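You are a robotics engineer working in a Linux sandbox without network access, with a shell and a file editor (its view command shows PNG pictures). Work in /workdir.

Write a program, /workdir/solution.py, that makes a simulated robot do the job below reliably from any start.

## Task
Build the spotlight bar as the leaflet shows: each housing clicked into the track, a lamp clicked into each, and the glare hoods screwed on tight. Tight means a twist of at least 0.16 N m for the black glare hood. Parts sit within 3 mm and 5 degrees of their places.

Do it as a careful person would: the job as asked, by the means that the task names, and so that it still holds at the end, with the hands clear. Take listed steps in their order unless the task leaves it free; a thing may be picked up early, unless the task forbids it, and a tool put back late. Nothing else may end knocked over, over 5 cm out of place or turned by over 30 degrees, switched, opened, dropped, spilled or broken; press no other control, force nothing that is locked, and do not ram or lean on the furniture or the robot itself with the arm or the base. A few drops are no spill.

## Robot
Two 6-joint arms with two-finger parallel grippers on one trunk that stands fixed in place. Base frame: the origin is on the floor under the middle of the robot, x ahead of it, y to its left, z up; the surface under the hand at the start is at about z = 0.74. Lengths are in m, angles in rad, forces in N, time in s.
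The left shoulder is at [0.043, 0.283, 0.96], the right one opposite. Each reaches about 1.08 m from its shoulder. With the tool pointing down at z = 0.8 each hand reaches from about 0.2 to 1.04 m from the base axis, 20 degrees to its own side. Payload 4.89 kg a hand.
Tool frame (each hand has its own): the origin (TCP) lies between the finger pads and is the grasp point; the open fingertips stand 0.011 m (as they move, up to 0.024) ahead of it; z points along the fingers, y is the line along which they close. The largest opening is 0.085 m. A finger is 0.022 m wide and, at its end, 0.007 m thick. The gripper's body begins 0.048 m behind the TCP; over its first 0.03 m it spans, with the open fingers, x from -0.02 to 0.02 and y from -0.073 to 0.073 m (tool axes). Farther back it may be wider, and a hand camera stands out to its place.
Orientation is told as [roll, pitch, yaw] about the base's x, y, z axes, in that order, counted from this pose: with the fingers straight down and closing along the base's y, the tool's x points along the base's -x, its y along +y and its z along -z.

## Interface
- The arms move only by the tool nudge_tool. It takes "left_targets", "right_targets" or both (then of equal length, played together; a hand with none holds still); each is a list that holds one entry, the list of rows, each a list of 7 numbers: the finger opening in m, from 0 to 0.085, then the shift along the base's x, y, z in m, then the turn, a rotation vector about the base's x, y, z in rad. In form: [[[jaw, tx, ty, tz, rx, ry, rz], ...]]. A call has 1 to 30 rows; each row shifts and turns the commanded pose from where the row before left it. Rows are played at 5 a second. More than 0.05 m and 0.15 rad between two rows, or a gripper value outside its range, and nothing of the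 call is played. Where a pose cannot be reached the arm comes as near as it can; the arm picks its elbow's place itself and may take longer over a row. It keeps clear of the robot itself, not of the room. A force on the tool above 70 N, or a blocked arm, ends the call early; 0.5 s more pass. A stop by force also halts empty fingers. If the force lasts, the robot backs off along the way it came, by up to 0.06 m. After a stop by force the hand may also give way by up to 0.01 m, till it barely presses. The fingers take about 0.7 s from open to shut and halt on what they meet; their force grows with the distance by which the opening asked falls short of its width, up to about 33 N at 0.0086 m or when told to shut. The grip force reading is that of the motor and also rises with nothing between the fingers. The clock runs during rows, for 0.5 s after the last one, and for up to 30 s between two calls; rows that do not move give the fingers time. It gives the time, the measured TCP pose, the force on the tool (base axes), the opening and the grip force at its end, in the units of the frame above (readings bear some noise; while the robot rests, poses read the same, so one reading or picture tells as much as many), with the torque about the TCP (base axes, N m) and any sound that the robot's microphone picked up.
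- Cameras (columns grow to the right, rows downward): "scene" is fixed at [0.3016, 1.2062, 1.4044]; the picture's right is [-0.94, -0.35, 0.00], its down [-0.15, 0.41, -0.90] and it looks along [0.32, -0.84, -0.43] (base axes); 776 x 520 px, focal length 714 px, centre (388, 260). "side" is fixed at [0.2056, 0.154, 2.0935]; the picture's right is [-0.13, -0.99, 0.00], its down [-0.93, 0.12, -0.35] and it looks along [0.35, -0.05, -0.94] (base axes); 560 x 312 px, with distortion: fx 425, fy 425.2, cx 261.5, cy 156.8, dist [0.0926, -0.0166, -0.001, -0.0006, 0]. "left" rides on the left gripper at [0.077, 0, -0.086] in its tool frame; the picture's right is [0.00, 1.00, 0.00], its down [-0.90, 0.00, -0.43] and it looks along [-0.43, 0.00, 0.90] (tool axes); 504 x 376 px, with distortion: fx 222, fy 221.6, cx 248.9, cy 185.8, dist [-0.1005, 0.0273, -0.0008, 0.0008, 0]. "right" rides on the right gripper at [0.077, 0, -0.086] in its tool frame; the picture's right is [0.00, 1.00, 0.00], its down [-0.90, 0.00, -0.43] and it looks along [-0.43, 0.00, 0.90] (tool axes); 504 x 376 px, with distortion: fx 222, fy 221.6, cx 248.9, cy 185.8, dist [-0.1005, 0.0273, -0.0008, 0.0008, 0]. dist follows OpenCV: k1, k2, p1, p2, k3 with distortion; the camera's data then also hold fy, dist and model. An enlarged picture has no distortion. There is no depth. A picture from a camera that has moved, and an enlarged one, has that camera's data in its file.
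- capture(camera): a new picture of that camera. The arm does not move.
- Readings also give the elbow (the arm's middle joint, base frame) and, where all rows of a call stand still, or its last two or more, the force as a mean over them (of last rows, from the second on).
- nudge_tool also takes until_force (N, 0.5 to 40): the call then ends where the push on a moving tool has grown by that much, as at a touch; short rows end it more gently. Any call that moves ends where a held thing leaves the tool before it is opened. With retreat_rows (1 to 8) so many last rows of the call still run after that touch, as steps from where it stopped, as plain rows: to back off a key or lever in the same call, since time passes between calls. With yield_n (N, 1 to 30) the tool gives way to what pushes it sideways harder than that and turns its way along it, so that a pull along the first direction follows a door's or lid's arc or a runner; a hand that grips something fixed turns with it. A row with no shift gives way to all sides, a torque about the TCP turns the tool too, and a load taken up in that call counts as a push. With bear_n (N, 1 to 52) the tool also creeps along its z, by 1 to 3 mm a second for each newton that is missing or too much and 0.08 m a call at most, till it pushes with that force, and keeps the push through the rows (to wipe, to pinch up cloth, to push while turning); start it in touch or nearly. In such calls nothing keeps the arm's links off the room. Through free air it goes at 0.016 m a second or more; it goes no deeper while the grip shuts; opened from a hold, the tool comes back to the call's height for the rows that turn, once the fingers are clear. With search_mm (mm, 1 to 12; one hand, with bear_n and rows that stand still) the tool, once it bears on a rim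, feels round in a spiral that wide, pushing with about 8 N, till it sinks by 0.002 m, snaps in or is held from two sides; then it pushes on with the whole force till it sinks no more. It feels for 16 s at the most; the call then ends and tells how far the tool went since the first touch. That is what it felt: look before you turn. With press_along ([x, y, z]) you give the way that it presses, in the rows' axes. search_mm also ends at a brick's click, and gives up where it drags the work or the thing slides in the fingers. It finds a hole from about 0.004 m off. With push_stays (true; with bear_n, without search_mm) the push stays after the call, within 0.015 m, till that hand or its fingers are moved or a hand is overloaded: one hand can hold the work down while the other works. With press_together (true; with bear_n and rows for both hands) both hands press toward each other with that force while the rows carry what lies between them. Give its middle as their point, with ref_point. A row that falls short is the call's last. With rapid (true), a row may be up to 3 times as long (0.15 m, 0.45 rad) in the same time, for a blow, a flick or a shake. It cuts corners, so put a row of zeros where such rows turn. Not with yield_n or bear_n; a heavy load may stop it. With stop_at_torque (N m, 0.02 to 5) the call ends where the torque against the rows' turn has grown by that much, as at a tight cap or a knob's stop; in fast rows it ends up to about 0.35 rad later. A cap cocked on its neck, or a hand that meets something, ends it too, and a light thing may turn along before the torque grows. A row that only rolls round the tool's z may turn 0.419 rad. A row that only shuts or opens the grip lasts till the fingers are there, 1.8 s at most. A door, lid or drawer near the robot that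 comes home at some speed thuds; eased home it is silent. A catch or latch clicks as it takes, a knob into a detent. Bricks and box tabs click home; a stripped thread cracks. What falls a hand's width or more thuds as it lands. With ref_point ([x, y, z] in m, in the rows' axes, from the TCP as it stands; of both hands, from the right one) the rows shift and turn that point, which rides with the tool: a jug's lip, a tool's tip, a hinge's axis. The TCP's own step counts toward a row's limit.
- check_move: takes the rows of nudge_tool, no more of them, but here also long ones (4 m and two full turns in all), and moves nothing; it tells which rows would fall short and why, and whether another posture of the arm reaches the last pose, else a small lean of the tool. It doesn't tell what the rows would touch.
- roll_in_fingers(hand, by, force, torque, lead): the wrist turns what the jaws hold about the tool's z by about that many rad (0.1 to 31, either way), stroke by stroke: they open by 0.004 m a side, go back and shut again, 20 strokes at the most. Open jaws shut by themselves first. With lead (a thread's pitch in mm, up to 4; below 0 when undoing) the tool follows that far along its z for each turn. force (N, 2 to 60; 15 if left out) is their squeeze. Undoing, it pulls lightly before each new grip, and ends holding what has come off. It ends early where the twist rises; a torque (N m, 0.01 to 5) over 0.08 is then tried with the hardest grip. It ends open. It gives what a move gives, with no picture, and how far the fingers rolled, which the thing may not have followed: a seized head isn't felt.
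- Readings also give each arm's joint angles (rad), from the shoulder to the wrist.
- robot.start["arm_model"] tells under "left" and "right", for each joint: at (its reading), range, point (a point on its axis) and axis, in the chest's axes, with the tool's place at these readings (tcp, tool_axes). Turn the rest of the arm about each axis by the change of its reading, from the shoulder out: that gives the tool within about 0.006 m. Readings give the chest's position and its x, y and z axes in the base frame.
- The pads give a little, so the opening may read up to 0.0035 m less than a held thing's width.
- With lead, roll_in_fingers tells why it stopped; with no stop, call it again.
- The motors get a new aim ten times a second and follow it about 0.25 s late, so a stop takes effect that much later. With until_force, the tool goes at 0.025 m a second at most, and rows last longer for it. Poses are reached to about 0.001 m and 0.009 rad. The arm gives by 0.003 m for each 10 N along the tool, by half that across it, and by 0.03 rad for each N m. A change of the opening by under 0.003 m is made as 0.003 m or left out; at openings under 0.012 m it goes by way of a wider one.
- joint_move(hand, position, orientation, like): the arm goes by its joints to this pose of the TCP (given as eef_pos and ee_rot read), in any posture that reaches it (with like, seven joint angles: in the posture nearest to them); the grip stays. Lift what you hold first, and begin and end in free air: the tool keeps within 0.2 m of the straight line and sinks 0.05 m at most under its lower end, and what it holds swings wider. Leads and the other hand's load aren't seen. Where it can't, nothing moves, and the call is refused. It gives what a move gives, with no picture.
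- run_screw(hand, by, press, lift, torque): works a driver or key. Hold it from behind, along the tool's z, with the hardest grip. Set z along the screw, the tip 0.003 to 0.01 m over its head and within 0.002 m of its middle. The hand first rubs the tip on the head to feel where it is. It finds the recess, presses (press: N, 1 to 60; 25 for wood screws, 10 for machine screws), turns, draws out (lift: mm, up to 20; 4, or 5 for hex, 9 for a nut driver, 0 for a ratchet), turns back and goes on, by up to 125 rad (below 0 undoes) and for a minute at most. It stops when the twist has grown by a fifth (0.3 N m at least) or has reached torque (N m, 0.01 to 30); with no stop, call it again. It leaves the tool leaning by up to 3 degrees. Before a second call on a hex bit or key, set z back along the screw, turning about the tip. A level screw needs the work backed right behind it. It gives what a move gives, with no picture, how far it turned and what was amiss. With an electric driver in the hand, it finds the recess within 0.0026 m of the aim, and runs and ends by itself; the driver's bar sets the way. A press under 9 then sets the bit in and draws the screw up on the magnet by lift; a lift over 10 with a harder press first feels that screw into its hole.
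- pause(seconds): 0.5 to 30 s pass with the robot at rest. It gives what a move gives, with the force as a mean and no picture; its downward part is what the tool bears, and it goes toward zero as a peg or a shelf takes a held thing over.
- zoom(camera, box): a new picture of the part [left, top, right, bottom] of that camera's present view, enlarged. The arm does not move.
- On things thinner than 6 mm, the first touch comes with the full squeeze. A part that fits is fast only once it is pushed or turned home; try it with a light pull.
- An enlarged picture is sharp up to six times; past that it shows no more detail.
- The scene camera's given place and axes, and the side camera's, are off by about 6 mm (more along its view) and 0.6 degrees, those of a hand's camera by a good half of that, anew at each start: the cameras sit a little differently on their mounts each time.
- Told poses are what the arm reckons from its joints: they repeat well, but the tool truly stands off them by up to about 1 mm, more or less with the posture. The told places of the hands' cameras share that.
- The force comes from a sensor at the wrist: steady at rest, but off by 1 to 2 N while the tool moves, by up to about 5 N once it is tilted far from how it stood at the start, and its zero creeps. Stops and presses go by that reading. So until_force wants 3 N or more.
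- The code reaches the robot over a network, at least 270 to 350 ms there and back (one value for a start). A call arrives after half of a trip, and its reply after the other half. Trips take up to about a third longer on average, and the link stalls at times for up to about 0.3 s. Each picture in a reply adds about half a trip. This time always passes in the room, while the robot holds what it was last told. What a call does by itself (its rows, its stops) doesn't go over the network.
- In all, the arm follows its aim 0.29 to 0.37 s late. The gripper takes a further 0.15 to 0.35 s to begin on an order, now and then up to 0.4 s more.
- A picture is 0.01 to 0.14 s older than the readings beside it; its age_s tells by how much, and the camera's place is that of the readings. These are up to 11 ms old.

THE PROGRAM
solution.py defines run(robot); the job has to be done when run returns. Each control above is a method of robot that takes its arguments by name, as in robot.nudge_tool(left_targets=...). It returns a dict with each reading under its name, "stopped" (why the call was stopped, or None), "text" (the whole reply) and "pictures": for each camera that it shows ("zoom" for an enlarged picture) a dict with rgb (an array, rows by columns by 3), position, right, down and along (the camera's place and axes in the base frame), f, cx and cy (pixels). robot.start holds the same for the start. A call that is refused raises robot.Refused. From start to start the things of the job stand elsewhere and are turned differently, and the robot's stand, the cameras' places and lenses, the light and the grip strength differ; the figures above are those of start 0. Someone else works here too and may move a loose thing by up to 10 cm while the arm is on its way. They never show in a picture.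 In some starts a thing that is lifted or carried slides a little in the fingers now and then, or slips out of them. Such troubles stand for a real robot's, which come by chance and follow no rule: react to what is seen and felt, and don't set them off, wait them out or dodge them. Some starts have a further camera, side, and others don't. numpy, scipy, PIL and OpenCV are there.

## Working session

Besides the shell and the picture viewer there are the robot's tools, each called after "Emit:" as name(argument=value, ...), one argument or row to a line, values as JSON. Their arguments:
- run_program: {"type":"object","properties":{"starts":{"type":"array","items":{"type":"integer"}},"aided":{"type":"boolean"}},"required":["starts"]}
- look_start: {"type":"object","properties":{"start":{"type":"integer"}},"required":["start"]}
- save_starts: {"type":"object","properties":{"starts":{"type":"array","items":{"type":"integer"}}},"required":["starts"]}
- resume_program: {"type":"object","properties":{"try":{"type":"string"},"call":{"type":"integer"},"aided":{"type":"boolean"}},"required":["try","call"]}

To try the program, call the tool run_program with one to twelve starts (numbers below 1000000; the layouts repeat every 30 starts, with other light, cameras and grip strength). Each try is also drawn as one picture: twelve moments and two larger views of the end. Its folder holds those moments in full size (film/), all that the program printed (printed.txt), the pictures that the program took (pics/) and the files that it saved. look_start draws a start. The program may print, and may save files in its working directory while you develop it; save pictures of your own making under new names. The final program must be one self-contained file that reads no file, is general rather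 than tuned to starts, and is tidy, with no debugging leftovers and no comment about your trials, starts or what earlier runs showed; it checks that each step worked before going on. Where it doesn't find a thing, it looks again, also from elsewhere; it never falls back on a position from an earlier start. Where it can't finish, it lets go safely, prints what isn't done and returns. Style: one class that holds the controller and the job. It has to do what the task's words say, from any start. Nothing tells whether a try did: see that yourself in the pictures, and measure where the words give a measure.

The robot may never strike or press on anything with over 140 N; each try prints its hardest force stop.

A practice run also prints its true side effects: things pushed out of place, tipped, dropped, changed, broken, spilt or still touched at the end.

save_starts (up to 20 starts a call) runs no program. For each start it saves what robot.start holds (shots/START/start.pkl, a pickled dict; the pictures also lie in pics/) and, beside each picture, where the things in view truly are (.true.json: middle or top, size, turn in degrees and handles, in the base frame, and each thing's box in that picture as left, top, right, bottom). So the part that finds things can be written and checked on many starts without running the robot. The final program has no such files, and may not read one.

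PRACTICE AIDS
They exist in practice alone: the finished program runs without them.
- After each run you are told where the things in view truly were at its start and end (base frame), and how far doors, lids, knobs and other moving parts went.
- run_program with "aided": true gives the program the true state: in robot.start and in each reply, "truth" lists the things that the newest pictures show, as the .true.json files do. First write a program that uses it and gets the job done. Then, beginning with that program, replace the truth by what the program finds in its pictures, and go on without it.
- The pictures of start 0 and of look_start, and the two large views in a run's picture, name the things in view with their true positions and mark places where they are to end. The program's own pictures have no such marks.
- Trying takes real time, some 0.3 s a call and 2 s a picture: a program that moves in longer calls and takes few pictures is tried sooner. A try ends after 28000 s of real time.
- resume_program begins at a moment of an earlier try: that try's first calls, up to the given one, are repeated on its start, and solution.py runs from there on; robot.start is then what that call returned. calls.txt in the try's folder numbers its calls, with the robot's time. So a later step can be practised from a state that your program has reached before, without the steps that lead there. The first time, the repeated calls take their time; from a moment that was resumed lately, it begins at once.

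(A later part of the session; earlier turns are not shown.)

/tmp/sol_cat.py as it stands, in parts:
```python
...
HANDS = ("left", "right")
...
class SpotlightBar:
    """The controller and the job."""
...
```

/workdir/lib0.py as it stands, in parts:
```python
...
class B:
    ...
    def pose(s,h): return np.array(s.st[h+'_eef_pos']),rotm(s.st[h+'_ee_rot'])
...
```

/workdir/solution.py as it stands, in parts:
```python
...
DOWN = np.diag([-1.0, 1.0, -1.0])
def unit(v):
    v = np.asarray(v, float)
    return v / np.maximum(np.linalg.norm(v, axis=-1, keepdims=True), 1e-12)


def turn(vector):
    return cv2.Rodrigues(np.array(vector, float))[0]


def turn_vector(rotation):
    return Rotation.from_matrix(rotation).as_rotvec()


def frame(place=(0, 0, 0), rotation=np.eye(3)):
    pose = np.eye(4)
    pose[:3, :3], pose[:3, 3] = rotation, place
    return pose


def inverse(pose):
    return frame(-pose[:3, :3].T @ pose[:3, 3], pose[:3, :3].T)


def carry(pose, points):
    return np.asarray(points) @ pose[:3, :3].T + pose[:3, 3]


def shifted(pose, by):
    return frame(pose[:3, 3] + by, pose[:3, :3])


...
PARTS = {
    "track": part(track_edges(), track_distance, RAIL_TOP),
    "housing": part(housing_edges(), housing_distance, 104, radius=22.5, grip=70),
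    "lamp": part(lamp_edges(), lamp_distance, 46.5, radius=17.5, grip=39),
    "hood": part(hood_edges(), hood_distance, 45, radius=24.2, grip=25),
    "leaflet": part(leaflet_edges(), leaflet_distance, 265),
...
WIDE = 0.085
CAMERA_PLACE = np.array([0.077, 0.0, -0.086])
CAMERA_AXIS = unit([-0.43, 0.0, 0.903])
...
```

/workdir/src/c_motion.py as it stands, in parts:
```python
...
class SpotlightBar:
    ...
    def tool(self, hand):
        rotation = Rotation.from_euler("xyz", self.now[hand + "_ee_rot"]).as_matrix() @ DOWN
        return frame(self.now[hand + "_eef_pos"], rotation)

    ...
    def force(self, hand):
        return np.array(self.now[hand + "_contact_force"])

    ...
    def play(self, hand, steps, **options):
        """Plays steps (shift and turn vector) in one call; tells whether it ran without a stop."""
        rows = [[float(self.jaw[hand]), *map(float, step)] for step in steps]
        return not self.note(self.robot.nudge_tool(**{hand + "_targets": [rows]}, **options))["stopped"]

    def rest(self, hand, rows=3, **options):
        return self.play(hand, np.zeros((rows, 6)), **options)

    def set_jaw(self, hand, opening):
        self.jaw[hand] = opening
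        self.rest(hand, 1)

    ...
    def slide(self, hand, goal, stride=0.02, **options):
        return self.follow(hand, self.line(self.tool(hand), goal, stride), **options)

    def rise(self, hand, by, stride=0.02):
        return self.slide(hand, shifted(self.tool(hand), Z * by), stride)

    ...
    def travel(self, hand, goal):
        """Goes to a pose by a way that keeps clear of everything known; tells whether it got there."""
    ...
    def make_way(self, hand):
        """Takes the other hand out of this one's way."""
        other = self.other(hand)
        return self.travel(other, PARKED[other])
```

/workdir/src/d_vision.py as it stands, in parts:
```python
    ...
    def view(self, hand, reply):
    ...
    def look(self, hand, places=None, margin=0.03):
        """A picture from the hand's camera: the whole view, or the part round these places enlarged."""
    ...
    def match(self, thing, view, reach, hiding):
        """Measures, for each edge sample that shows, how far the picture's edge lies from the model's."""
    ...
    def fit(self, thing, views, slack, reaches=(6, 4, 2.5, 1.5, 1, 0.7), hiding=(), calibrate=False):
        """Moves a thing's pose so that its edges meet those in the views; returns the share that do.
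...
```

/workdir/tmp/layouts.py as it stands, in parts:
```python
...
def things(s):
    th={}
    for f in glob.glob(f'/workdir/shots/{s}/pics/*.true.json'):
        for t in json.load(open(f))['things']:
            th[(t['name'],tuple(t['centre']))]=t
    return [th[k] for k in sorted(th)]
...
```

```bash
cd /workdir; cat src/c_motion.py
```

```text
TABLE = 0.74
PARKED = {"left": frame((0.40, 0.56, 1.08), DOWN), "right": frame((0.40, -0.56, 1.08), DOWN)}
TURNING = [0, 1, 3, 4, 5, 6]


class SpotlightBar:
    """The controller and the job."""

    def __init__(self, robot):
        self.robot = robot
        self.now = dict(robot.start)
        self.arms = {hand: self.read_arm(robot.start["arm_model"][hand]) for hand in HANDS}
        self.jaw = dict.fromkeys(HANDS, WIDE)
        self.mount = {hand: np.eye(4) for hand in HANDS}
        self.table = dict.fromkeys(HANDS, TABLE)
        self.held = dict.fromkeys(HANDS)
        self.things = []
        self.sounds = ""

    # ------------------------------------------------------------------ the arms

    def read_arm(self, model):
        chest = frame(self.now["chest position"], np.transpose(self.now["chest axes"]))
        at, limits, points, axes = (np.array(model[key])[TURNING] for key in ("at", "range", "point", "axis"))
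        tool = frame(model["tcp"], Rotation.from_matrix(np.transpose(model["tool_axes"])).as_matrix())
        return SimpleNamespace(at=at, limits=limits, points=carry(chest, points),
                               axes=unit(axes) @ chest[:3, :3].T, tool=chest @ tool)

    def tool(self, hand):
        rotation = Rotation.from_euler("xyz", self.now[hand + "_ee_rot"]).as_matrix() @ DOWN
        return frame(self.now[hand + "_eef_pos"], rotation)

    def joints(self, hand):
        return np.array(self.now[hand + "_joint angles"])[TURNING]

    def force(self, hand):
        return np.array(self.now[hand + "_contact_force"])

    def width(self, hand):
        return self.now[hand + "_width"]

    def chain(self, hand, joints):
        """The joints' places and axes and the tool's pose at these angles."""
        arm, rotation, shift = self.arms[hand], np.eye(3), np.zeros(3)
        points, axes = np.empty((6, 3)), np.empty((6, 3))
        for i, angle in enumerate(joints - arm.at):
            points[i], axes[i] = rotation @ arm.points[i] + shift, rotation @ arm.axes[i]
            rotation = rotation @ turn(arm.axes[i] * angle)
            shift = points[i] - rotation @ arm.points[i]
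        return points, axes, frame(shift, rotation) @ arm.tool

    def solve(self, hand, goal, near=None, spare=0.1):
        """Joint angles for a pose of the tool (going on from `near`), or None if it is out of reach."""
        arm = self.arms[hand]
        joints = np.array(arm.at if near is None else near)
        for _ in range(30):
            points, axes, tool = self.chain(hand, joints)
            lean = np.cross(tool[:3, 2], goal[:3, 2])
            across = turn(lean) @ tool[:3, 0]
            roll = np.arctan2(np.cross(across, goal[:3, 0]) @ goal[:3, 2], across @ goal[:3, 0])
            error = np.concatenate([goal[:3, 3] - tool[:3, 3], 0.3 * lean])
            if np.abs(error).max() < 3e-4 and abs(roll) < 3e-3:
                break
            jacobian = np.hstack([np.cross(axes, tool[:3, 3] - points), 0.3 * axes]).T
            step = np.linalg.solve(jacobian.T @ jacobian + 2e-4 * np.eye(6), jacobian.T @ error)
            joints += step * min(1, 0.5 / max(np.abs(step).max(), 1e-9))
            joints[5] += roll * np.sign(axes[5] @ tool[:3, 2])
            if joints[2] < 0.05:
                return None
        else:
            return None
        if near is None:
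            joints[5] = wrap(joints[5])
        inside = (joints > arm.limits[:, 0] + spare).all() and (joints < arm.limits[:, 1] - spare).all()
        return joints if inside and joints[2] > 3.5 * spare and abs(np.cos(joints[4])) < 0.93 else None

    def arm_balls(self, hand, joints):
        points, axes, tool = self.chain(hand, joints)
        place, ahead = tool[:3, 3], tool[:3, 2]
        wrist = place - 0.242 * ahead
        links = ((points[2], points[3], 6, 0.05), (points[3], points[4], 3, 0.055),
                 (points[4] + 0.2 * (points[4] - wrist), wrist, 3, 0.055),
                 (wrist - 0.02 * ahead, place - 0.15 * ahead, 4, 0.047))
        return np.vstack([np.c_[np.linspace(a, b, count), np.full(count, radius)] for a, b, count, radius in links])

    def balls(self, hand, pose, joints, opening):
        gripper = gripper_balls(opening)
        return np.vstack([np.c_[carry(pose, gripper[:, :3]), gripper[:, 3]], self.arm_balls(hand, joints)])

    def gap(self, balls, ignore=()):
        """The least distance from these balls to the things on the table."""
        return min([1.0] + [(PARTS[thing.kind].distance(carry(inverse(thing.pose), balls[:, :3])) - balls[:, 3]).min()
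                            for thing in self.things if not any(thing is other for other in ignore)])

    def clearance(self, hand, pose, joints, opening, ignore=()):
        """How far the arm keeps from the things; the fingers alone may come close to the table."""
        balls = self.balls(hand, pose, joints, opening)
        above = balls[:, 2] - balls[:, 3] - self.table[hand]
        return min(self.gap(balls, ignore), (above + np.where(balls[:, 3] < 0.008, 0.02, -0.005)).min())

    def gap_between_arms(self, hand, pose, joints):
        other = self.other(hand)
        mine = self.balls(hand, pose, joints, WIDE)
        its = self.balls(other, self.tool(other), self.joints(other), WIDE)
        return (np.linalg.norm(mine[:, None, :3] - its[:, :3], axis=2) - mine[:, 3:] - its[:, 3]).min()

    @staticmethod
    def other(hand):
        return HANDS[1 - HANDS.index(hand)]

    # ------------------------------------------------------------------ moving

    def note(self, reply):
        self.now.update({key: value for key, value in reply.items() if key != "pictures"})
        self.sounds += " ".join(line for line in reply["text"].splitlines() if "sound" in line or "heard" in line)
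        return reply

    def play(self, hand, steps, **options):
        """Plays steps (shift and turn vector) in one call; tells whether it ran without a stop."""
        rows = [[float(self.jaw[hand]), *map(float, step)] for step in steps]
        return not self.note(self.robot.nudge_tool(**{hand + "_targets": [rows]}, **options))["stopped"]

    def rest(self, hand, rows=3, **options):
        return self.play(hand, np.zeros((rows, 6)), **options)

    def set_jaw(self, hand, opening):
        self.jaw[hand] = opening
        self.rest(hand, 1)

    def is_at(self, hand, goal, within=0.005):
        off = inverse(goal) @ self.tool(hand)
        return np.linalg.norm(off[:3, 3]) < within and np.linalg.norm(turn_vector(off[:3, :3])) < 8 * within

    def follow(self, hand, poses, **options):
        """Moves the tool through poses a row apart; tells whether it got to the last one."""
        for first in range(0, len(poses), 30):
            stretch = [self.tool(hand)] + list(poses[first:first + 30])
            steps = [[*(b[:3, 3] - a[:3, 3]), *turn_vector(b[:3, :3] @ a[:3, :3].T)]
                     for a, b in zip(stretch, stretch[1:])]
            if not self.play(hand, steps, **options) or not self.is_at(hand, stretch[-1], 0.008):
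                return False
        return True

    @staticmethod
    def line(start, goal, stride=0.035, roll=0.0):
        """Poses from start to goal; the roll about the tool's z is the one nearest to `roll`."""
        lean = np.cross(start[:3, 2], goal[:3, 2])
        lean = unit(lean) * np.arctan2(np.linalg.norm(lean), start[:3, 2] @ goal[:3, 2])
        rest = (turn(lean) @ start[:3, :3]).T @ goal[:3, :3]
        roll += wrap(np.arctan2(rest[1, 0], rest[0, 0]) - roll)
        way = goal[:3, 3] - start[:3, 3]
        count = int(max(np.linalg.norm(way) / stride, np.hypot(np.linalg.norm(lean), roll) / 0.125)) + 1
        return [frame(start[:3, 3] + way * t, turn(lean * t) @ start[:3, :3] @ turn(Z * roll * t))
                for t in np.arange(1, count + 1) / count]

    def slide(self, hand, goal, stride=0.02, **options):
        return self.follow(hand, self.line(self.tool(hand), goal, stride), **options)

    def rise(self, hand, by, stride=0.02):
        return self.slide(hand, shifted(self.tool(hand), Z * by), stride)

    def load_balls(self, hand, pose):
        """Balls that cover what the hand holds."""
        load = self.held[hand]
        shape = PARTS[load.kind]
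        radius = 0.038 if load.kind == "housing" else shape.radius + 0.004
        places = carry(pose @ load.in_hand, np.outer([0.2, 0.5, 0.8], Z * shape.length))
        return np.c_[places, np.full(3, radius)]

    def room(self, hand, pose, joints):
        """How much room the arm and its load have at a pose on their way."""
        room = min(self.clearance(hand, pose, joints, self.width(hand)), self.gap_between_arms(hand, pose, joints) - 0.03)
        return min(room, self.gap(self.load_balls(hand, pose))) if self.held[hand] else room

    def route(self, hand, stops):
        """The poses of a way through these stops if it is clear and within reach, else None."""
        pose, joints, poses = self.tool(hand), self.joints(hand), []
        ends = [self.solve(hand, stop, spare=0.04) for stop in stops]
        if any(end is None for end in ends):
            return None
        needed = min(0.025, self.room(hand, pose, joints), self.room(hand, stops[-1], ends[-1])) - 0.002
        for stop, end in zip(stops, ends):
            points, axes, tool = self.chain(hand, joints)
            roll = (end[5] - joints[5]) * axes[5] @ tool[:3, 2] - (end[0] - joints[0]) * axes[0, 2]
            for pose in self.line(pose, stop, roll=roll):
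                joints = self.solve(hand, pose, joints, spare=0.02)
                if joints is None or self.room(hand, pose, joints) < needed:
                    return None
                poses.append(pose)
        return poses

    def travel(self, hand, goal):
        """Goes to a pose by a way that keeps clear of everything known; tells whether it got there."""
        if self.is_at(hand, goal, 0.002):
            return True
        start = self.tool(hand)
        ways = [[]] if np.linalg.norm(goal[:3, 3] - start[:3, 3]) < 0.05 else []
        for height in self.table[hand] + np.array([0.22, 0.16, 0.3]):
            up = [shifted(pose, Z * (height - pose[2, 3])) if pose[2, 3] < height - 0.01 else None
                  for pose in (start, goal)]
            inward = [frame((0.55, 0.7 * pose[1, 3] + 0.3 * PARKED[hand][1, 3], height + 0.03), pose[:3, :3])
                      for pose in (start, goal)]
            upright = frame(inward[0][:3, 3], DOWN)
            for between in ([], inward[:1], inward[1:], inward, [upright]):
                ways.append([stop for stop in (up[0], *between, up[1]) if stop is not None])
        for way in ways:
            poses = self.route(hand, way + [goal])
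            if poses:
                return self.follow(hand, poses)
        return False

    def make_way(self, hand):
        """Takes the other hand out of this one's way."""
        other = self.other(hand)
        return self.travel(other, PARKED[other])
```

```bash
cd /workdir; cat src/d_vision.py src/e_find.py; cat tmp/t2.py tmp/load.py tmp/tail_survey.py tmp/mont.py
```

```text
    # ------------------------------------------------------------------ pictures

    def view(self, hand, reply):
        picture = next(iter(reply["pictures"].values()))
        axes = Rotation.from_matrix(np.transpose([picture["right"], picture["down"], picture["along"]]))
        return SimpleNamespace(
            hand=hand, image=picture["rgb"].astype(np.float32), told=frame(picture["position"], axes.as_matrix()),
            focal=np.array([picture["f"], picture.get("fy", picture["f"])]),
            centre=np.array([picture["cx"], picture["cy"]]) - 0.5, lens=picture.get("dist"),
            tool=self.tool(hand), opening=self.width(hand))

    def camera(self, view):
        return view.told @ self.mount[view.hand]

    @staticmethod
    def pixels(view, points):
        """Where points given in the camera's frame show in its picture."""
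        flat = points[..., :2] / np.maximum(points[..., 2:], 1e-3)
        if view.lens is not None:
            k1, k2, p1, p2, k3 = view.lens
            x, y = np.moveaxis(np.clip(flat, -3, 3), -1, 0)
            r = x * x + y * y
            gain = 1 + r * (k1 + r * (k2 + r * k3))
            flat = np.stack([x * gain + 2 * p1 * x * y + p2 * (r + 2 * x * x),
                             y * gain + p1 * (r + 2 * y * y) + 2 * p2 * x * y], -1)
        return flat * view.focal + view.centre

    def in_picture(self, view, points, border=4):
        shown = self.pixels(view, points)
        inside = (shown > border).all(-1) & (shown < np.array(view.image.shape[1::-1]) - 1 - border).all(-1)
        return inside & (np.linalg.norm(points[..., :2], axis=-1) < 1.7 * points[..., 2])

    def look(self, hand, places=None, margin=0.03):
        """A picture from the hand's camera: the whole view, or the part round these places enlarged."""
        if places is None:
            return self.view(hand, self.note(self.robot.capture(camera=hand)))
        lens = self.robot.start["pictures"][hand]
        size = np.array(lens["rgb"].shape[1::-1], float)
        whole = SimpleNamespace(focal=lens["f"], centre=np.array([lens["cx"], lens["cy"]]), lens=lens.get("dist"))
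        side = np.cross(CAMERA_AXIS, Y)
        camera = self.tool(hand) @ frame(CAMERA_PLACE, np.transpose([Y, side, CAMERA_AXIS]))
        seen = carry(inverse(camera), np.reshape(places, (-1, 3)))
        shown, spare = self.pixels(whole, seen), margin * lens["f"] / np.maximum(seen[:, 2:], 0.05)
        low, high = (shown - spare).min(0), (shown + spare).max(0)
        half = size / 2 * np.clip(((high - low) / size).max(), 1 / 6, 0.85)
        middle = np.clip((low + high) / 2, half, size - half)
        box = [int(round(v)) for v in (*(middle - half), *(middle + half))]
        return self.view(hand, self.note(self.robot.zoom(camera=hand, box=box)))

    # ------------------------------------------------------------------ fitting a part's edges to pictures

    @staticmethod
    def outline(edges, eye):
        """Where a part's edges lie as seen from `eye`, the way out across them, and which of them show."""
        points, tangents, first, second = (edges[:, i:i + 3] for i in (0, 3, 6, 9))
        radius, mode = edges[:, 12:13], edges[:, 13]
        sight = eye - points
        facing = [(normal * unit(sight)).sum(1) for normal in (first, second)]
        sight = sight - tangents * (sight * tangents).sum(1, keepdims=True)
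        out = np.cross(tangents, unit(sight))
        modes = [mode == OUTLINE, mode == FACE]
        out *= np.sign(np.select(modes, [(out * (first + second)).sum(1), (out * second).sum(1)], first[:, 0]))[:, None]
        shows = np.select(modes, [facing[0] * facing[1] < 0, facing[0] > 0.15], True)
        near = np.minimum(radius / np.maximum(np.linalg.norm(sight, axis=1, keepdims=True), 1e-6), 1)
        return points + radius * (out * np.sqrt(1 - near ** 2) + unit(sight) * near), out, shows

    def unhidden(self, view, points, things):
        """Which of these points neither the gripper nor the things hide from the camera."""
        sight = self.camera(view)[:3, 3] - points
        near_camera = points[:, None] + sight[:, None] - unit(sight)[:, None] * np.arange(0.05, 0.15, 0.004)[:, None]
        ahead = np.arange(0.05, 0.15, 0.004) < np.linalg.norm(sight, axis=1, keepdims=True)
        free = ~((gripper_distance(carry(inverse(view.tool), near_camera), view.opening) < 0) & ahead).any(1)
        ray = points[:, None] + unit(sight)[:, None] * np.geomspace(0.002, 0.14, 32)[:, None]
        for index, thing in enumerate(things):
            depth = PARTS[thing.kind].distance(carry(inverse(thing.pose), ray[free])).min(1, initial=1)
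            free[free] = depth > (0.001 if index else -0.0005)
        return free

    @staticmethod
    def find_edges(view, places, normals, tones, colours, reach):
        """The offsets along the normals to the likeliest edges of the right tone, and their steepness."""
        offsets = np.arange(-np.ceil(reach) - 2, np.ceil(reach) + 2.1, 0.5)
        rows, profile = np.arange(len(places)), 0
        for along in (-1.2, 0, 1.2):
            start = places + along * normals[:, ::-1] * [1, -1]
            grid = (start[:, None] + offsets[:, None] * normals[:, None]).astype(np.float32)
            strip = cv2.remap(view.image, grid[..., 0], grid[..., 1], cv2.INTER_CUBIC, borderMode=cv2.BORDER_REPLICATE)
            profile = profile + strip[rows, :, colours.astype(int)] / 3
        slope = -2 * tones[:, None] * ndimage.gaussian_filter1d(profile, 1.6, order=1, axis=1)
        inner = slope[:, 1:-1]
        peaks = np.where((inner >= slope[:, :-2]) & (inner > slope[:, 2:]), np.maximum(inner, 0), 0)
        best = (np.sqrt(peaks) * np.exp(-0.85 * (offsets[1:-1] / reach) ** 2)).argmax(1)
        a, b, c = (slope[rows, best + k] for k in range(3))
        return offsets[best + 1] + np.clip(0.25 * (a - c) / np.minimum(a - 2 * b + c, -1e-6), -0.5, 0.5), peaks[rows, best]

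    def match(self, thing, view, reach, hiding):
        """Measures, for each edge sample that shows, how far the picture's edge lies from the model's."""
        edges, camera = PARTS[thing.kind].edges, self.camera(view)
        points, out, shows = self.outline(edges, carry(inverse(thing.pose), camera[:3, 3]))
        points, to_camera = carry(thing.pose, points), inverse(camera)
        shows &= self.in_picture(view, carry(to_camera, points))
        shows[shows] = self.unhidden(view, points[shows], [thing, *hiding])
        if shows.sum() < 6:
            return None
        points, edges, out = points[shows], edges[shows], out[shows]
        places = self.pixels(view, carry(to_camera, points))
        flow = np.stack([self.pixels(view, carry(to_camera, points + 1e-5 * axis)) - places for axis in np.eye(3)], 2) / 1e-5
        tangents, outward = (np.einsum("nij,nj->ni", flow, v @ thing.pose[:3, :3].T) for v in (edges[:, 3:6], out))
        normals = unit(tangents[:, ::-1] * [1, -1])
        normals *= np.sign((normals * outward).sum(1, keepdims=True))
        gradient = np.einsum("ni,nij->nj", normals, flow)
        scale = np.median(np.linalg.norm(gradient, axis=1))
        reach = max(2.0, reach * scale)
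        offsets, steepness = self.find_edges(view, places, normals, edges[:, 14], edges[:, 15], reach)
        return SimpleNamespace(view=view, points=points, places=places, gradient=gradient, offsets=offsets,
                               steepness=steepness, noise=max(np.hypot(0.3, 0.00012 * scale), reach / 6),
                               good=(steepness > 2.5) & (np.abs(offsets) < np.hypot(0.8, 0.0004 * scale)))

    def fit(self, thing, views, slack, reaches=(6, 4, 2.5, 1.5, 1, 0.7), hiding=(), calibrate=False):
        """Moves a thing's pose so that its edges meet those in the views; returns the share that do.

        `slack` is how far it may be off sideways and in height (m), in tilt and in yaw (rad), or else a
        6 x 6 matrix whose columns are its likely shifts and turns. `reaches` (mm) are the distances over
        which edges are sought, round by round. With `calibrate` the camera's mount is fitted too."""
        if np.ndim(slack) == 1:
            slack = np.diag(np.array(slack)[[0, 0, 1, 2, 2, 3]])
        hand, shape = views[0].hand, PARTS[thing.kind]
        start, mount = thing.pose, self.mount[hand]
        middle = carry(start, shape.middle)
        mount_slack = np.repeat([0.003, 0.005], 3) * calibrate
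        view_slack = np.repeat([0.0003, 0.001], 3) * (len(views) > 1)
        total = np.zeros(12 + 6 * len(views))
        for reach in (*reaches, None):
            matches = [self.match(thing, view, (reach or reaches[-1]) * MM, hiding) for view in views]
            seen = [(i, match) for i, match in enumerate(matches) if match]
            if not seen:
                return 0.0
            if reach is None:
                return np.concatenate([match.good for _, match in seen]).mean()
            blocks = []
            for i, match in seen:
                camera = self.camera(match.view)
                gradient, local = match.gradient @ camera[:3, :3], carry(inverse(camera), match.points)
                by_camera = -np.hstack([gradient, np.cross(local, gradient)])
                block = np.zeros((len(local), len(total)))
                block[:, :6] = np.hstack([match.gradient, np.cross(match.points - middle, match.gradient)]) @ slack
                block[:, 6:12], block[:, 12 + 6 * i:18 + 6 * i] = by_camera * mount_slack, by_camera * view_slack
                blocks.append(np.c_[block / match.noise, match.offsets / match.noise,
                                    np.clip((match.steepness - 1.5) / 6, 0, 1)])
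            table = np.vstack(blocks)
            jacobian, offsets, trust = table[:, :-2], table[:, -2], table[:, -1]
            total[12:] = 0
            step = np.zeros_like(total)
            for bound in (4, 3, 2, 1.5, 1.5, 1.5):
                weighted = jacobian.T * (0.3 * trust / (1 + ((offsets - jacobian @ step) / bound) ** 2))
                step = np.linalg.solve(weighted @ jacobian + np.eye(len(total)), weighted @ offsets - total)
            total += step
            shift, spin = np.split(slack @ total[:6], 2)
            thing.pose = frame(middle + shift - turn(spin) @ middle, turn(spin)) @ start
            if calibrate:
                shift, spin = np.split(mount_slack * total[6:12], 2)
                self.mount[hand] = mount @ frame(shift, turn(spin))

    # ------------------------------------------------------------------ finding things on the table

    def tone_map(self, views, height):
        """The table seen from above at this height: +1 where it is white, -1 where it is black."""
        points = np.dstack([MAP, np.full(MAP.shape[:2], self.table[views[0].hand] + height)])
        total, weights = 0.0, 1e-6
        for view in views:
            camera = self.camera(view)
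            seen = carry(inverse(camera), points)
            grid = self.pixels(view, seen).astype(np.float32)
            colour = cv2.remap(view.image, grid[..., 0], grid[..., 1], cv2.INTER_LINEAR)
            free = np.zeros(points[::3, ::3].shape[:2], np.float32)
            inside = self.in_picture(view, seen)
            free[inside[::3, ::3]] = self.unhidden(view, points[::3, ::3][inside[::3, ::3]], [])
            free = inside & (cv2.resize(cv2.erode(free, np.ones((3, 3))), inside.shape[::-1]) > 0.99)
            steep = free * unit(camera[:3, 3] - points)[..., 2] ** 6
            warmth = colour[..., RED] / (colour[..., BLUE] + 1)
            wood = np.median(colour[(steep > 0.3) & (warmth >= np.median(warmth[steep > 0.3]))], axis=0)
            red, _, blue = np.moveaxis(colour / wood, -1, 0)
            total = total + steep * (np.clip((blue - 1.15) / 0.4, 0, 1) - np.clip((0.9 - red) / 0.55, 0, 1))
            weights = weights + steep
        return (total / weights).astype(np.float32)

    @staticmethod
    def footprint(kind, rest):
        """The tones of a thing that rests so, seen from above, and the cells that it and a margin cover."""
        shape = PARTS[kind]
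        span = np.arange(-shape.span, shape.span + 1e-9, CELL)
        x, y, z = np.meshgrid(span, span, np.arange(0.11, 0, -0.002), indexing="ij")
        points = carry(inverse(rest), np.stack([x, y, z], -1))
        inside = shape.distance(points) < 0.0005
        top = np.take_along_axis(points, inside.argmax(2)[..., None, None], 2)[:, :, 0]
        solid = ndimage.binary_fill_holes(inside.any(2))
        return (shape.tone(top) * solid).astype(np.float32), ndimage.binary_dilation(solid, iterations=3)

    def proposals(self, tones, kind, rest, yaws, count):
        """The poses at which a thing that rests so matches the map best."""
        pattern, cover = self.footprint(kind, rest)
        middle = ((len(pattern) - 1) / 2,) * 2
        scores = []
        for yaw in yaws:
            spin = cv2.getRotationMatrix2D(middle, np.degrees(yaw), 1)
            turned, covered = (cv2.warpAffine(a.astype(np.float32), spin, a.shape) for a in (pattern, cover))
            gain = 2 * cv2.filter2D(tones, -1, turned) - cv2.filter2D(tones ** 2, -1, covered)
            scores.append(gain / (turned ** 2).sum())
        best, which = np.max(scores, 0), np.argmax(scores, 0)
        cells = np.argwhere((best == ndimage.maximum_filter(best, 11)) & (best > 0.15))
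        cells = sorted(map(tuple, cells), key=lambda cell: -best[cell])[:count]
        return [(best[cell], frame((*MAP[cell], np.mean(list(self.table.values()))), turn(Z * yaws[which[cell]])) @ rest)
                for cell in cells]
import pickle,time,sys
exec(open('/workdir/tmp/load.py').read()); sys.path.insert(0,'/workdir/tmp'); from mont import mont
ims=[]
for s in (34,52,44,56):
    S=SpotlightBar(SimpleNamespace(start=pickle.load(open(f'/workdir/shots/{s%30}/start.pkl','rb'))))
    views,truth=pickle.load(open(f'/workdir/runs/008_start{s}/survey.pkl','rb'))
    for v in views: v.image=v.image.astype(np.float32)
    t0=time.time()
    for h in(0.0225,0.065):
        t=S.tone_map(views,h); ims.append(np.dstack([np.uint8(127+127*t[::-1,::-1])]*3))
    print(time.time()-t0)
mont(ims,4,'/workdir/tmp/m.png')
import glob
SRC=''.join(open(f).read() for f in sorted(glob.glob('/workdir/src/*.py')))
open('/tmp/sol_cat.py','w').write(SRC)
exec(compile(SRC,'/tmp/sol_cat.py','exec'))


def run(robot):
    import pickle
    S=SpotlightBar(robot); views=[]
    for hand,side in zip(HANDS,(1,-1)):
        print(S.make_way(hand),end=' ')
        for x,y in ((0.5,0.4),(0.5,0.13),(0.78,0.13),(0.78,0.4)):
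            print(S.travel(hand,frame((x,side*y,1.08),DOWN)),end=' ')
            v=S.look(hand); v.image=v.image.astype(np.uint8); views.append(v)
    pickle.dump((views,robot.start.get('truth')),open('survey.pkl','wb'))
import sys,pickle,cv2,numpy as np
def mont(ims,cols,out,scale=1):
    ims=[cv2.resize(i,None,fx=scale,fy=scale,interpolation=cv2.INTER_CUBIC if scale>1 else cv2.INTER_AREA) if scale!=1 else i for i in ims]
    H=max(i.shape[0] for i in ims); W=max(i.shape[1] for i in ims)
    rows=(len(ims)+cols-1)//cols
    o=np.zeros((rows*H,cols*W,3),np.uint8)
    for k,i in enumerate(ims):
        o[k//cols*H:k//cols*H+i.shape[0],k%cols*W:k%cols*W+i.shape[1]]=i
    cv2.imwrite(out,o[...,::-1])
if __name__=='__main__':
    L=pickle.load(open(sys.argv[1],'rb'))
    idx=range(len(L)) if len(sys.argv)<5 else [int(a) for a in sys.argv[4].split(',')]
    ims=[]
    for k in idx:
        i=L[k]['pic']['rgb'].copy(); cv2.putText(i,f"{k} {L[k]['tag']}",(4,16),0,0.5,(255,0,0),1); ims.append(i)
    mont(ims,int(sys.argv[2]),'/workdir/tmp/m.png',float(sys.argv[3]))
```

View /workdir/start0/pics/000_scene.png

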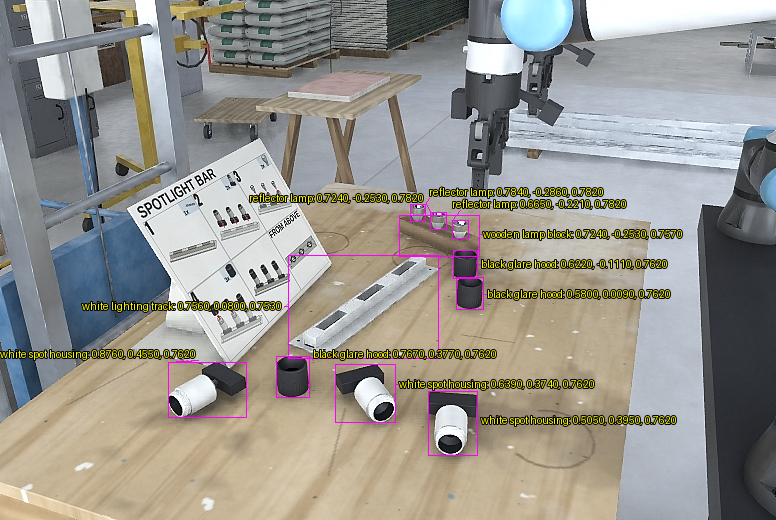

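```bash
cd /workdir; cat lib0.py; python3 -c "
import pickle
exec(open('/workdir/tmp/load.py').read())
v,t=pickle.load(open('runs/008_start34/survey.pkl','rb'))
for x in t: print(x)
"; cat tmp/ov.txt | head -40
```

```text
import numpy as np, pickle
from scipy.spatial.transform import Rotation as Rot
R0=np.diag([-1.,1,-1])
def rotm(rpy): return Rot.from_euler('xyz',rpy).as_matrix()@R0
def rpy(R): return Rot.from_matrix(R@R0.T).as_euler('xyz')
def rz(a): return Rot.from_rotvec([0,0,a]).as_matrix()
def rv(v): return Rot.from_rotvec(v).as_matrix()
CAM=np.array([0.077,0,-0.086])
class B:
    def __init__(s,robot):
        s.r=robot; s.st=dict(robot.start); s.jaw={h:min(0.085,s.st[h+'_width']) for h in('left','right')}; s.log=[]
    def upd(s,o):
        s.st.update(o); return o
    def pose(s,h): return np.array(s.st[h+'_eef_pos']),rotm(s.st[h+'_ee_rot'])
    def nudge(s,h,rows,**k):
        return s.upd(s.r.nudge_tool(**{h+'_targets':[[[float(x) for x in r] for r in rows]]},**k))
    def move(s,h,p,R=None,jaw=None,step=0.04,astep=0.12,**k):
        p0,Ra=s.pose(h)
        if R is None: R=Ra
        if jaw is not None: s.jaw[h]=jaw
        d=np.array(p)-p0; w=Rot.from_matrix(R@Ra.T).as_rotvec()
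        n=max(1,int(np.ceil(max(np.linalg.norm(d)/step,np.linalg.norm(w)/astep))))
        rows=[[s.jaw[h],*(d/n),*(w/n)]]*n
        while rows:
            o=s.nudge(h,rows[:30],**k); rows=rows[30:]
            if o['stopped']: break
        return o
    def show(s,h,tag=''):
        t=s.st
        print(tag,t['clock'],t[h+'_eef_pos'],t[h+'_ee_rot'],'F',t[h+'_contact_force'],'T',t[h+'_torque'],'w',t[h+'_width'],t[h+'_finger_force'],t['stopped'],[l for l in t['text'].split('\n') if not l.startswith(('left_','right_','clock','chest'))])
    def pic(s,h,box=None,tag=''):
        o=s.r.capture(camera=h) if box is None else s.r.zoom(camera=h,box=[float(b) for b in box])
        p=list(o['pictures'].values())[0]
        s.log.append(dict(tag=tag,cam=h,pic=p,pose=s.pose(h) if h in('left','right') else None,truth=o.get('truth'),w=s.st.get(h+'_width')))
        return p
    def save(s): pickle.dump(s.log,open('log.pkl','wb'))
{'name': 'white lighting track', 'centre': [0.68, -0.099, 0.753], 'size': [0.4, 0.08, 0.026], 'yaw': -88.0, 'tilt': 0, 'foot_top_z': [0.74, 0.766]}
{'name': 'white spot housing', 'centre': [0.432, 0.055, 0.762], 'size': [0.07, 0.045, 0.104], 'yaw': -167.0, 'tilt': 90, 'foot_top_z': [0.74, 0.785]}
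{'name': 'white spot housing', 'centre': [0.807, -0.01, 0.762], 'size': [0.07, 0.045, 0.104], 'yaw': -180.0, 'tilt': 90, 'foot_top_z': [0.74, 0.785]}
{'name': 'white spot housing', 'centre': [0.498, 0.0, 0.762], 'size': [0.07, 0.045, 0.104], 'yaw': 138.0, 'tilt': 90, 'foot_top_z': [0.74, 0.785]}
{'name': 'reflector lamp', 'centre': [0.733, -0.419, 0.782], 'size': [0.035, 0.035, 0.046], 'yaw': -103.0, 'tilt': 0, 'foot_top_z': [0.759, 0.806]}
{'name': 'reflector lamp', 'centre': [0.799, -0.435, 0.782], 'size': [0.035, 0.035, 0.046], 'yaw': -103.0, 'tilt': 0, 'foot_top_z': [0.759, 0.806]}
{'name': 'reflector lamp', 'centre': [0.866, -0.45, 0.782], 'size': [0.035, 0.035, 0.046], 'yaw': -103.0, 'tilt': 0, 'foot_top_z': [0.759, 0.806]}
{'name': 'black glare hood', 'centre': [0.526, -0.207, 0.762], 'size': [0.049, 0.049, 0.045], 'yaw': 118.0, 'tilt': 0, 'foot_top_z': [0.74, 0.785]}
{'name': 'black glare hood', 'centre': [0.789, -0.255, 0.762], 'size': [0.049, 0.049, 0.045], 'yaw': 154.0, 'tilt': 0, 'foot_top_z': [0.74, 0.785]}
{'name': 'black glare hood', 'centre': [0.8, -0.159, 0.762], 'size': [0.049, 0.049, 0.045], 'yaw': 166.0, 'tilt': 0, 'foot_top_z': [0.74, 0.785]}
{'name': 'leaflet', 'centre': [0.963, -0.076, 0.873], 'size': [0.42, 0.193, 0.265], 'yaw': -90.0, 'tilt': 0, 'foot_top_z': [0.74, 1.005]}
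{'name': 'wooden lamp block', 'centre': [0.799, -0.435, 0.757], 'size': [0.06, 0.2, 0.034], 'yaw': -103.0, 'tilt': 0, 'foot_top_z': [0.74, 0.774]}
--- 0 ['scene', 'right', 'left', 'side'] [0.5114, 0.2296, 1.0716] [0.517, -0.2155, 1.0749] [0.0001, -0.0, 0.96] [0.3  1.21 1.4 ] 714.3 222.0 (376, 504, 3)
    black glare hood [0.58, 0.009, 0.762] [0.049, 0.049, 0.045] 132.0 0 [0.74, 0.785]
    black glare hood [0.622, -0.111, 0.762] [0.049, 0.049, 0.045] 90.0 0 [0.74, 0.785]
    black glare hood [0.767, 0.377, 0.762] [0.049, 0.049, 0.045] -146.0 0 [0.74, 0.785]
    reflector lamp [0.665, -0.221, 0.782] [0.035, 0.035, 0.046] -118.0 0 [0.759, 0.806]
    reflector lamp [0.724, -0.253, 0.782] [0.035, 0.035, 0.046] -118.0 0 [0.759, 0.806]
    reflector lamp [0.784, -0.286, 0.782] [0.035, 0.035, 0.046] -118.0 0 [0.759, 0.806]
    white lighting track [0.756, 0.08, 0.753] [0.4, 0.08, 0.026] 79.0 0 [0.74, 0.766]
    white spot housing [0.505, 0.395, 0.762] [0.07, 0.045, 0.104] -166.0 90 [0.74, 0.785]
    white spot housing [0.639, 0.374, 0.762] [0.07, 0.045, 0.104] -135.0 90 [0.74, 0.785]
    white spot housing [0.876, 0.455, 0.762] [0.07, 0.045, 0.104] 162.0 90 [0.74, 0.785]
    wooden lamp block [0.724, -0.253, 0.757] [0.06, 0.2, 0.034] -118.0 0 [0.74, 0.774]
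--- 1 ['scene', 'right', 'left', 'side'] [0.5831, 0.1525, 1.0008] [0.5166, -0.3558, 1.033] [0.0002, 0.0001, 0.96] [0.37 0.91 1.14] 714.3 222.0 (376, 504, 3)
    black glare hood [0.502, -0.218, 0.762] [0.049, 0.049, 0.045] 14.0 0 [0.74, 0.785]
    black glare hood [0.56, -0.106, 0.762] [0.049, 0.049, 0.045] 98.0 0 [0.74, 0.785]
    black glare hood [0.834, -0.057, 0.762] [0.049, 0.049, 0.045] -160.0 0 [0.74, 0.785]
    reflector lamp [0.524, -0.401, 0.782] [0.035, 0.035, 0.046] -66.0 0 [0.759, 0.806]
    reflector lamp [0.586, -0.374, 0.782] [0.035, 0.035, 0.046] -66.0 0 [0.759, 0.806]
    reflector lamp [0.648, -0.346, 0.782] [0.035, 0.035, 0.046] -66.0 0 [0.759, 0.806]
    white lighting track [0.72, -0.079, 0.753] [0.4, 0.08, 0.026] -85.0 0 [0.74, 0.766]
    white spot housing [0.592, 0.081, 0.762] [0.07, 0.045, 0.104] 35.0 90 [0.74, 0.785]
    white spot housing [0.807, 0.337, 0.762] [0.07, 0.045, 0.104] 135.0 90 [0.74, 0.785]
    white spot housing [0.927, 0.185, 0.762] [0.07, 0.045, 0.104] 21.0 90 [0.74, 0.785]
    wooden lamp block [0.586, -0.374, 0.757] [0.06, 0.2, 0.034] -66.0 0 [0.74, 0.774]
--- 2 ['scene', 'right', 'left', 'side'] [0.5219, 0.2031, 1.0189] [0.6406, -0.333, 1.0708] [-0.0001, 0.0, 0.96] [ 0.2  -0.82  1.05] 714.3 222.0 (376, 504, 3)
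    black glare hood [0.481, 0.045, 0.762] [0.049, 0.049, 0.045] -13.0 0 [0.74, 0.785]
    black glare hood [0.646, -0.1, 0.762] [0.049, 0.049, 0.045] -163.0 0 [0.74, 0.785]
    black glare hood [0.771, -0.322, 0.762] [0.049, 0.049, 0.045] -42.0 0 [0.74, 0.785]
    reflector lamp [0.506, -0.266, 0.782] [0.035, 0.035, 0.046] -93.0 0 [0.759, 0.806]
    reflector lamp [0.574, -0.27, 0.782] [0.035, 0.035, 0.046] -93.0 0 [0.759, 0.806]
    reflector lamp [0.642, -0.273, 0.782] [0.035, 0.035, 0.046] -93.0 0 [0.759, 0.806]
    white lighting track [0.771, 0.019, 0.753] [0.4, 0.08, 0.026] -89.0 0 [0.74, 0.766]
    white spot housing [0.435, 0.209, 0.762] [0.07, 0.045, 0.104] -11.0 90 [0.74, 0.785]
    white spot housing [0.619, 0.06, 0.762] [0.07, 0.045, 0.104] -37.0 90 [0.74, 0.785]
    white spot housing [0.657, 0.297, 0.762] [0.07, 0.045, 0.104] -170.0 90 [0.74, 0.785]
    wooden lamp block [0.574, -0.27, 0.757] [0.06, 0.2, 0.034] -93.0 0 [0.74, 0.774]
--- 3 ['scene', 'right', 'left', 'side'] [0.636, 0.0562, 0.9908] [0.6179, -0.446, 1.0191] [-0.0001, -0.0, 0.96] [ 0.04 -0.67  1.22] 714.3 222.0 (376, 504, 3)
    black glare hood [0.56, -0.044, 0.762] [0.049, 0.049, 0.045] 132.0 0 [0.74, 0.785]
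    black glare hood [0.571, -0.4, 0.762] [0.049, 0.049, 0.045] -9.0 0 [0.74, 0.785]
    black glare hood [0.676, -0.027, 0.762] [0.049, 0.049, 0.045] 154.0 0 [0.74, 0.785]
```

```bash
cd /workdir; python3 - <<'E'
import pickle
exec(open('/workdir/tmp/load.py').read())
st=pickle.load(open('shots/0/start.pkl','rb'))
S=SpotlightBar(SimpleNamespace(start=st))
for h in HANDS: print(S.arms[h].limits, S.arms[h].at)
print(st['text'][:1500])
print(st.keys())
E
ls runs | tail -30; ls runs/007_start0; head -20 runs/007_start0/calls.txt
```

```text
[[-2.96706  2.96706]
 [-1.65806  1.95477]
 [ 0.03491  2.86234]
 [-1.15192  4.76475]
 [-2.96706  2.96706]
 [-3.05433  3.05433]] [ 0.12078 -0.03316  1.78634  1.75179  1.56835  0.12095]
[[-2.96706  2.96706]
 [-1.65806  1.95477]
 [ 0.03491  2.86234]
 [-1.15192  4.76475]
 [-2.96706  2.96706]
 [-3.05433  3.05433]] [ 0.14957 -0.00838  1.75388  1.74603  1.5708   0.14713]
clock: 0.0
left_eef_pos: [0.5114, 0.2296, 1.0716]
left_ee_rot: [-0.001, 0.002, 0.0]
left_contact_force: [0.0, 0.0, 0.0]
left_torque: [0.0, 0.0, 0.0]
left_width: 0.0853
left_finger_force: 0.1
left_joint angles: [0.12, -0.033, 0.0, 1.787, 1.752, 1.569, 0.12]
left_elbow: [0.0453, 0.4149, 1.3849]
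right_eef_pos: [0.517, -0.2155, 1.0749]
right_ee_rot: [0.0, 0.0, 0.002]
right_contact_force: [0.0, 0.0, 0.0]
right_torque: [0.0, 0.0, 0.0]
right_width: 0.0853
right_finger_force: 0.0
right_joint angles: [0.15, -0.009, 0.0, 1.754, 1.745, 1.571, 0.147]
right_elbow: [0.0552, -0.4142, 1.3849]
chest position: [0.0001, -0.0, 0.96]
chest axes: [[1.0, 0.0, 0.0], [0.0, 1.0, 0.0], [0.0, 0.0, 1.0]]
dict_keys(['stopped', 'text', 'clock', 'left_eef_pos', 'left_ee_rot', 'left_contact_force', 'left_torque', 'left_width', 'left_finger_force', 'left_joint angles', 'left_elbow', 'right_eef_pos', 'right_ee_rot', 'right_contact_force', 'right_torque', 'right_width', 'right_finger_force', 'right_joint angles', 'right_elbow', 'chest position', 'chest axes', 'pictures', 'arm_model'])
003_start7
004_start0
005_start0
006_start0
007_start0
008_start34
008_start38
008_start43
008_start44
008_start45
008_start47
008_start50
008_start52
008_start54
008_start56
calls.txt
film
film.png
log.pkl
pics
printed.txt
solution.py
1 2.7 s nudge_tool
2 6.1 s nudge_tool
3 7.5 s pause
4 7.9 s capture
5 8.5 s zoom
6 11.1 s nudge_tool
7 12.5 s pause
8 12.9 s capture
9 13.4 s zoom
10 15.8 s nudge_tool
11 17.1 s pause
12 17.5 s capture
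13 18.0 s zoom
14 21.0 s nudge_tool
15 22.3 s pause
16 22.7 s capture
17 23.3 s zoom
18 27.3 s nudge_tool
19 28.6 s pause
20 29.0 s capture
```

```bash
cd /workdir; cat > tmp/devlib.py <<'E'


# ====================================================================== development harness
import pickle, time, os, copy
np.set_printoptions(precision=4, suppress=True, linewidth=200)
KINDS = {'white lighting track': 'track', 'white spot housing': 'housing', 'reflector lamp': 'lamp',
         'black glare hood': 'hood', 'leaflet': 'leaflet', 'wooden lamp block': 'block'}


def truth_things(truth):
    out = []
    for t in truth:
        k = KINDS[t['name']]; c = np.array(t['centre']); R = turn(Z * np.radians(t['yaw']))
        if k == 'housing' and t['tilt'] > 45:
            R = R @ turn(X * np.pi / 2); p = frame(c - R @ PARTS[k].middle, R); p[2, 3] = 0.7625
        elif k == 'leaflet':
            R = R @ turn(Z * np.pi / 2); p = frame(c - R @ X * 0.0965, R); p[2, 3] = 0.74
        elif k == 'block':
            p = frame([c[0], c[1], 0.74], R @ turn(Z * np.pi / 2))
        else:
            p = frame([c[0], c[1], t['foot_top_z'][0]], R)
        out.append(SimpleNamespace(kind=k, pose=p))
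    return out


class Tap:
    def __init__(s, robot, n=0):
        s._r = robot; s.start = robot.start; s.Refused = robot.Refused; s.n = n; s.log = open('tap.txt', 'a')

    def __getattr__(s, name):
        f = getattr(s._r, name)

        def g(**k):
            o = f(**k); s.n += 1
            h = k.get('hand') or k.get('camera') or ('left' if 'left_targets' in k else 'right')
            if h not in HANDS: h = 'left'
            rows = k.get(h + '_targets')
            arg = {a: b for a, b in k.items() if not a.endswith('targets')}
            if rows: arg['rows'] = (len(rows[0]), np.round(rows[0][-1][0], 4).item(), np.round(np.sum(rows[0], 0)[1:], 4).tolist())
            extra = [l for l in o['text'].split('\n') if not l.startswith(('left_', 'right_', 'clock', 'chest')) and 'joints allow' not in l]
            if name in ('capture', 'zoom'):
                s.log.write(f"{s.n} {name} {h}\n")
            else:
                s.log.write(f"{s.n} t={o.get('clock')} {name} {h} {arg} -> p{o.get(h+'_eef_pos')} r{o.get(h+'_ee_rot')} F{o.get(h+'_contact_force')} T{o.get(h+'_torque')} w{o.get(h+'_width')} g{o.get(h+'_finger_force')} stop={o.get('stopped')} {extra}\n")
            s.log.flush()
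            return o
        return g


def draw(S, view, things, hiding=()):
    im = np.ascontiguousarray(view.image.clip(0, 255).astype(np.uint8))
    for th in things:
        m = SpotlightBar.match(S, th, view, 0.0007, [t for t in list(things) + list(hiding) if t is not th])
        if m:
            for p, g in zip(m.places, m.good):
                cv2.circle(im, (int(p[0] * 16), int(p[1] * 16)), 14, (0, 255, 0) if g else (255, 0, 0), -1, cv2.LINE_AA, 4)
    return im


class DevMixin:
    def snap(s, view, things, name):
        cv2.imwrite(f'v_{s.robot.n:03d}_{name}.png', draw(s, view, things)[..., ::-1])

    def checkpoint(s, name):
        d = {k: v for k, v in s.__dict__.items() if k != 'robot'}
        pickle.dump((s.robot.n, d), open(f'ck_{name}.pkl', 'wb')); print('checkpoint', name, 'call', s.robot.n)

    @classmethod
    def restore(cls, robot, path):
        n, d = pickle.load(open(path, 'rb'))
        s = cls.__new__(cls); s.__dict__.update(d); s.robot = Tap(robot, n)
        s.now.update({k: v for k, v in robot.start.items() if k != 'pictures'})
        return s
E
python3 - <<'E'
import re
p='/workdir/src/c_motion.py'; s=open(p).read()
s=s.replace('''        self.jaw = dict.fromkeys(HANDS, WIDE)
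''','''        self.lenses = robot.start["pictures"]
        self.jaw = dict.fromkeys(HANDS, WIDE)
''')
open(p,'w').write(s)
p='/workdir/src/d_vision.py'; s=open(p).read()
s=s.replace('self.robot.start["pictures"][hand]','self.lenses[hand]')
open(p,'w').write(s)
E
cat > mk.sh <<'E'
#!/bin/sh
# mk.sh [tail-file]: build solution.py from src (plus the development harness and a tail)
cd /workdir
if [ -n "$1" ]; then cat src/*.py tmp/devlib.py $1 > solution.py; else cat src/*.py > solution.py; fi
python3 -m py_compile solution.py
E
cat > tmp/exp1.py <<'E'


class Dev(DevMixin, SpotlightBar):
    def eye(s, at, yaw, tilt, dist):
        """tool pose whose camera looks at `at`"""
        R = turn(Z * yaw) @ turn(-Y * tilt) @ DOWN
        return frame(at - R @ (CAMERA_PLACE + dist * CAMERA_AXIS), R)

    def settle(s, hand, goal, tries=4):
        for _ in range(tries):
            off = goal[:3, 3] - s.tool(hand)[:3, 3]; rot = turn_vector(goal[:3, :3] @ s.tool(hand)[:3, :3].T)
            if np.abs(off).max() < 0.00055 and np.abs(rot).max() < 0.005: break
            s.play(hand, [[*off, *rot], np.zeros(6), np.zeros(6)])
        print('settled', (goal[:3, 3] - s.tool(hand)[:3, 3]) * 1000, turn_vector(goal[:3, :3] @ s.tool(hand)[:3, :3].T))


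def run(robot):
    S = Dev(Tap(robot)); S.things = truth_things(robot.start['truth'])
    track = next(t for t in S.things if t.kind == 'track')
    hand = 'left'
    print(S.make_way(hand))
    n = track.pose[:3, 1] * np.sign(track.pose[0, 1]); yaw0 = np.arctan2(n[1], n[0])
    views = []
    for yaw, tilt in ((0, .44), (0, -.2), (1.57, .3), (-1.57, -.2), (1.57, -.2)):
        ok = S.travel(hand, S.eye(track.pose[:3, 3], yaw0 + yaw, tilt, 0.26)); print(ok, end=' ')
        if ok: S.rest(hand, 2); views.append(S.look(hand))
    print('cal', S.fit(track, views, (.01, .003, .002, .03), calibrate=True), S.mount[hand][:3, 3], turn_vector(S.mount[hand][:3, :3]), track.pose[:3, 3])
    S.table[hand] = track.pose[2, 3]
    S.checkpoint('cal')
    H = min((t for t in S.things if t.kind == 'housing'), key=lambda t: t.pose[0, 3])
    H.pose[2, 3] = S.table[hand] + 0.0225
    def grasp(H, th=0.785):
        a = H.pose[:3, 2]; side = unit(np.cross(Z, a)); up = np.cross(a, side)
        z = -(np.cos(th) * up + np.sin(th) * a); x = -np.cos(th) * a + np.sin(th) * up
        return frame(carry(H.pose, Z * 0.070) + 0.004 * up, np.transpose([x, np.cross(z, x), z]))
    S.jaw[hand] = 0.065
    print(S.travel(hand, shifted(grasp(H), 0.07 * Z))); S.rest(hand, 2)
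    v = S.look(hand, carry(H.pose, [Z * 0, Z * 0.104]), 0.04)
    p0 = H.pose.copy()
    print('fit', S.fit(H, [v], (.005, .0007, .1, .05)), (H.pose[:3, 3] - p0[:3, 3]) * 1000, turn_vector(H.pose[:3, :3] @ p0[:3, :3].T))
    S.snap(v, [H], 'hover')
    G = grasp(H)
    print(S.slide(hand, shifted(G, 0.03 * Z)), S.slide(hand, G, until_force=6)); S.settle(hand, G)
    S.set_jaw(hand, 0.035); S.rest(hand, 2)
    H.in_hand = inverse(S.tool(hand)) @ H.pose; S.held[hand] = H; S.things.remove(H)
    print(S.rise(hand, 0.06)); S.rest(hand, 2)
    v = S.look(hand); H.pose = S.tool(hand) @ H.in_hand; p0 = H.pose.copy()
    print('fit', S.fit(H, [v], (.002, .002, .03, .03)), (H.pose[:3, 3] - p0[:3, 3]) * 1000, turn_vector(H.pose[:3, :3] @ p0[:3, :3].T))
    S.snap(v, [H], 'held'); H.in_hand = inverse(S.tool(hand)) @ H.pose
    S.checkpoint('held')
    for flip in (0, np.pi):
        seat = track.pose @ frame((0, 0, 0.008), turn(Z * flip))
        T = seat @ inverse(H.in_hand)
        if T[0, 2] > 0: break
    print(S.travel(hand, shifted(T, 0.03 * Z))); S.rest(hand, 2)
    v = S.look(hand); H.pose = S.tool(hand) @ H.in_hand; p0 = H.pose.copy(); t0 = track.pose.copy()
    print('fit', S.fit(H, [v], (.002, .002, .03, .03)), (H.pose[:3, 3] - p0[:3, 3]) * 1000, turn_vector(H.pose[:3, :3] @ p0[:3, :3].T))
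    print('fit', S.fit(track, [v], (.002, .002, .005, .01), hiding=[H]), (track.pose[:3, 3] - t0[:3, 3]) * 1000, turn_vector(track.pose[:3, :3] @ t0[:3, :3].T))
    S.snap(v, [H, track], 'over'); H.in_hand = inverse(S.tool(hand)) @ H.pose
    seat = track.pose @ frame((0, 0, 0.008), turn(Z * flip)); T = seat @ inverse(H.in_hand)
    S.settle(hand, shifted(T, 0.022 * Z))
    S.checkpoint('over')
    for f in (5, 10, 20):
        S.slide(hand, shifted(T, -0.006 * Z), stride=0.004, until_force=f); S.rest(hand, 3)
        print(f, (S.tool(hand)[:3, 3] - T[:3, 3]) * 1000, S.force(hand), S.sounds)
        v = S.look(hand); H.pose = S.tool(hand) @ H.in_hand
        S.fit(H, [v], (.002, .002, .03, .03), hiding=[track]); S.snap(v, [H, track], 'in'); print('rel', (inverse(seat) @ H.pose)[:3, 3] * 1000)
    S.set_jaw(hand, 0.065); S.rise(hand, 0.1)
E
./mk.sh tmp/exp1.py
```

```text
(no output)
```

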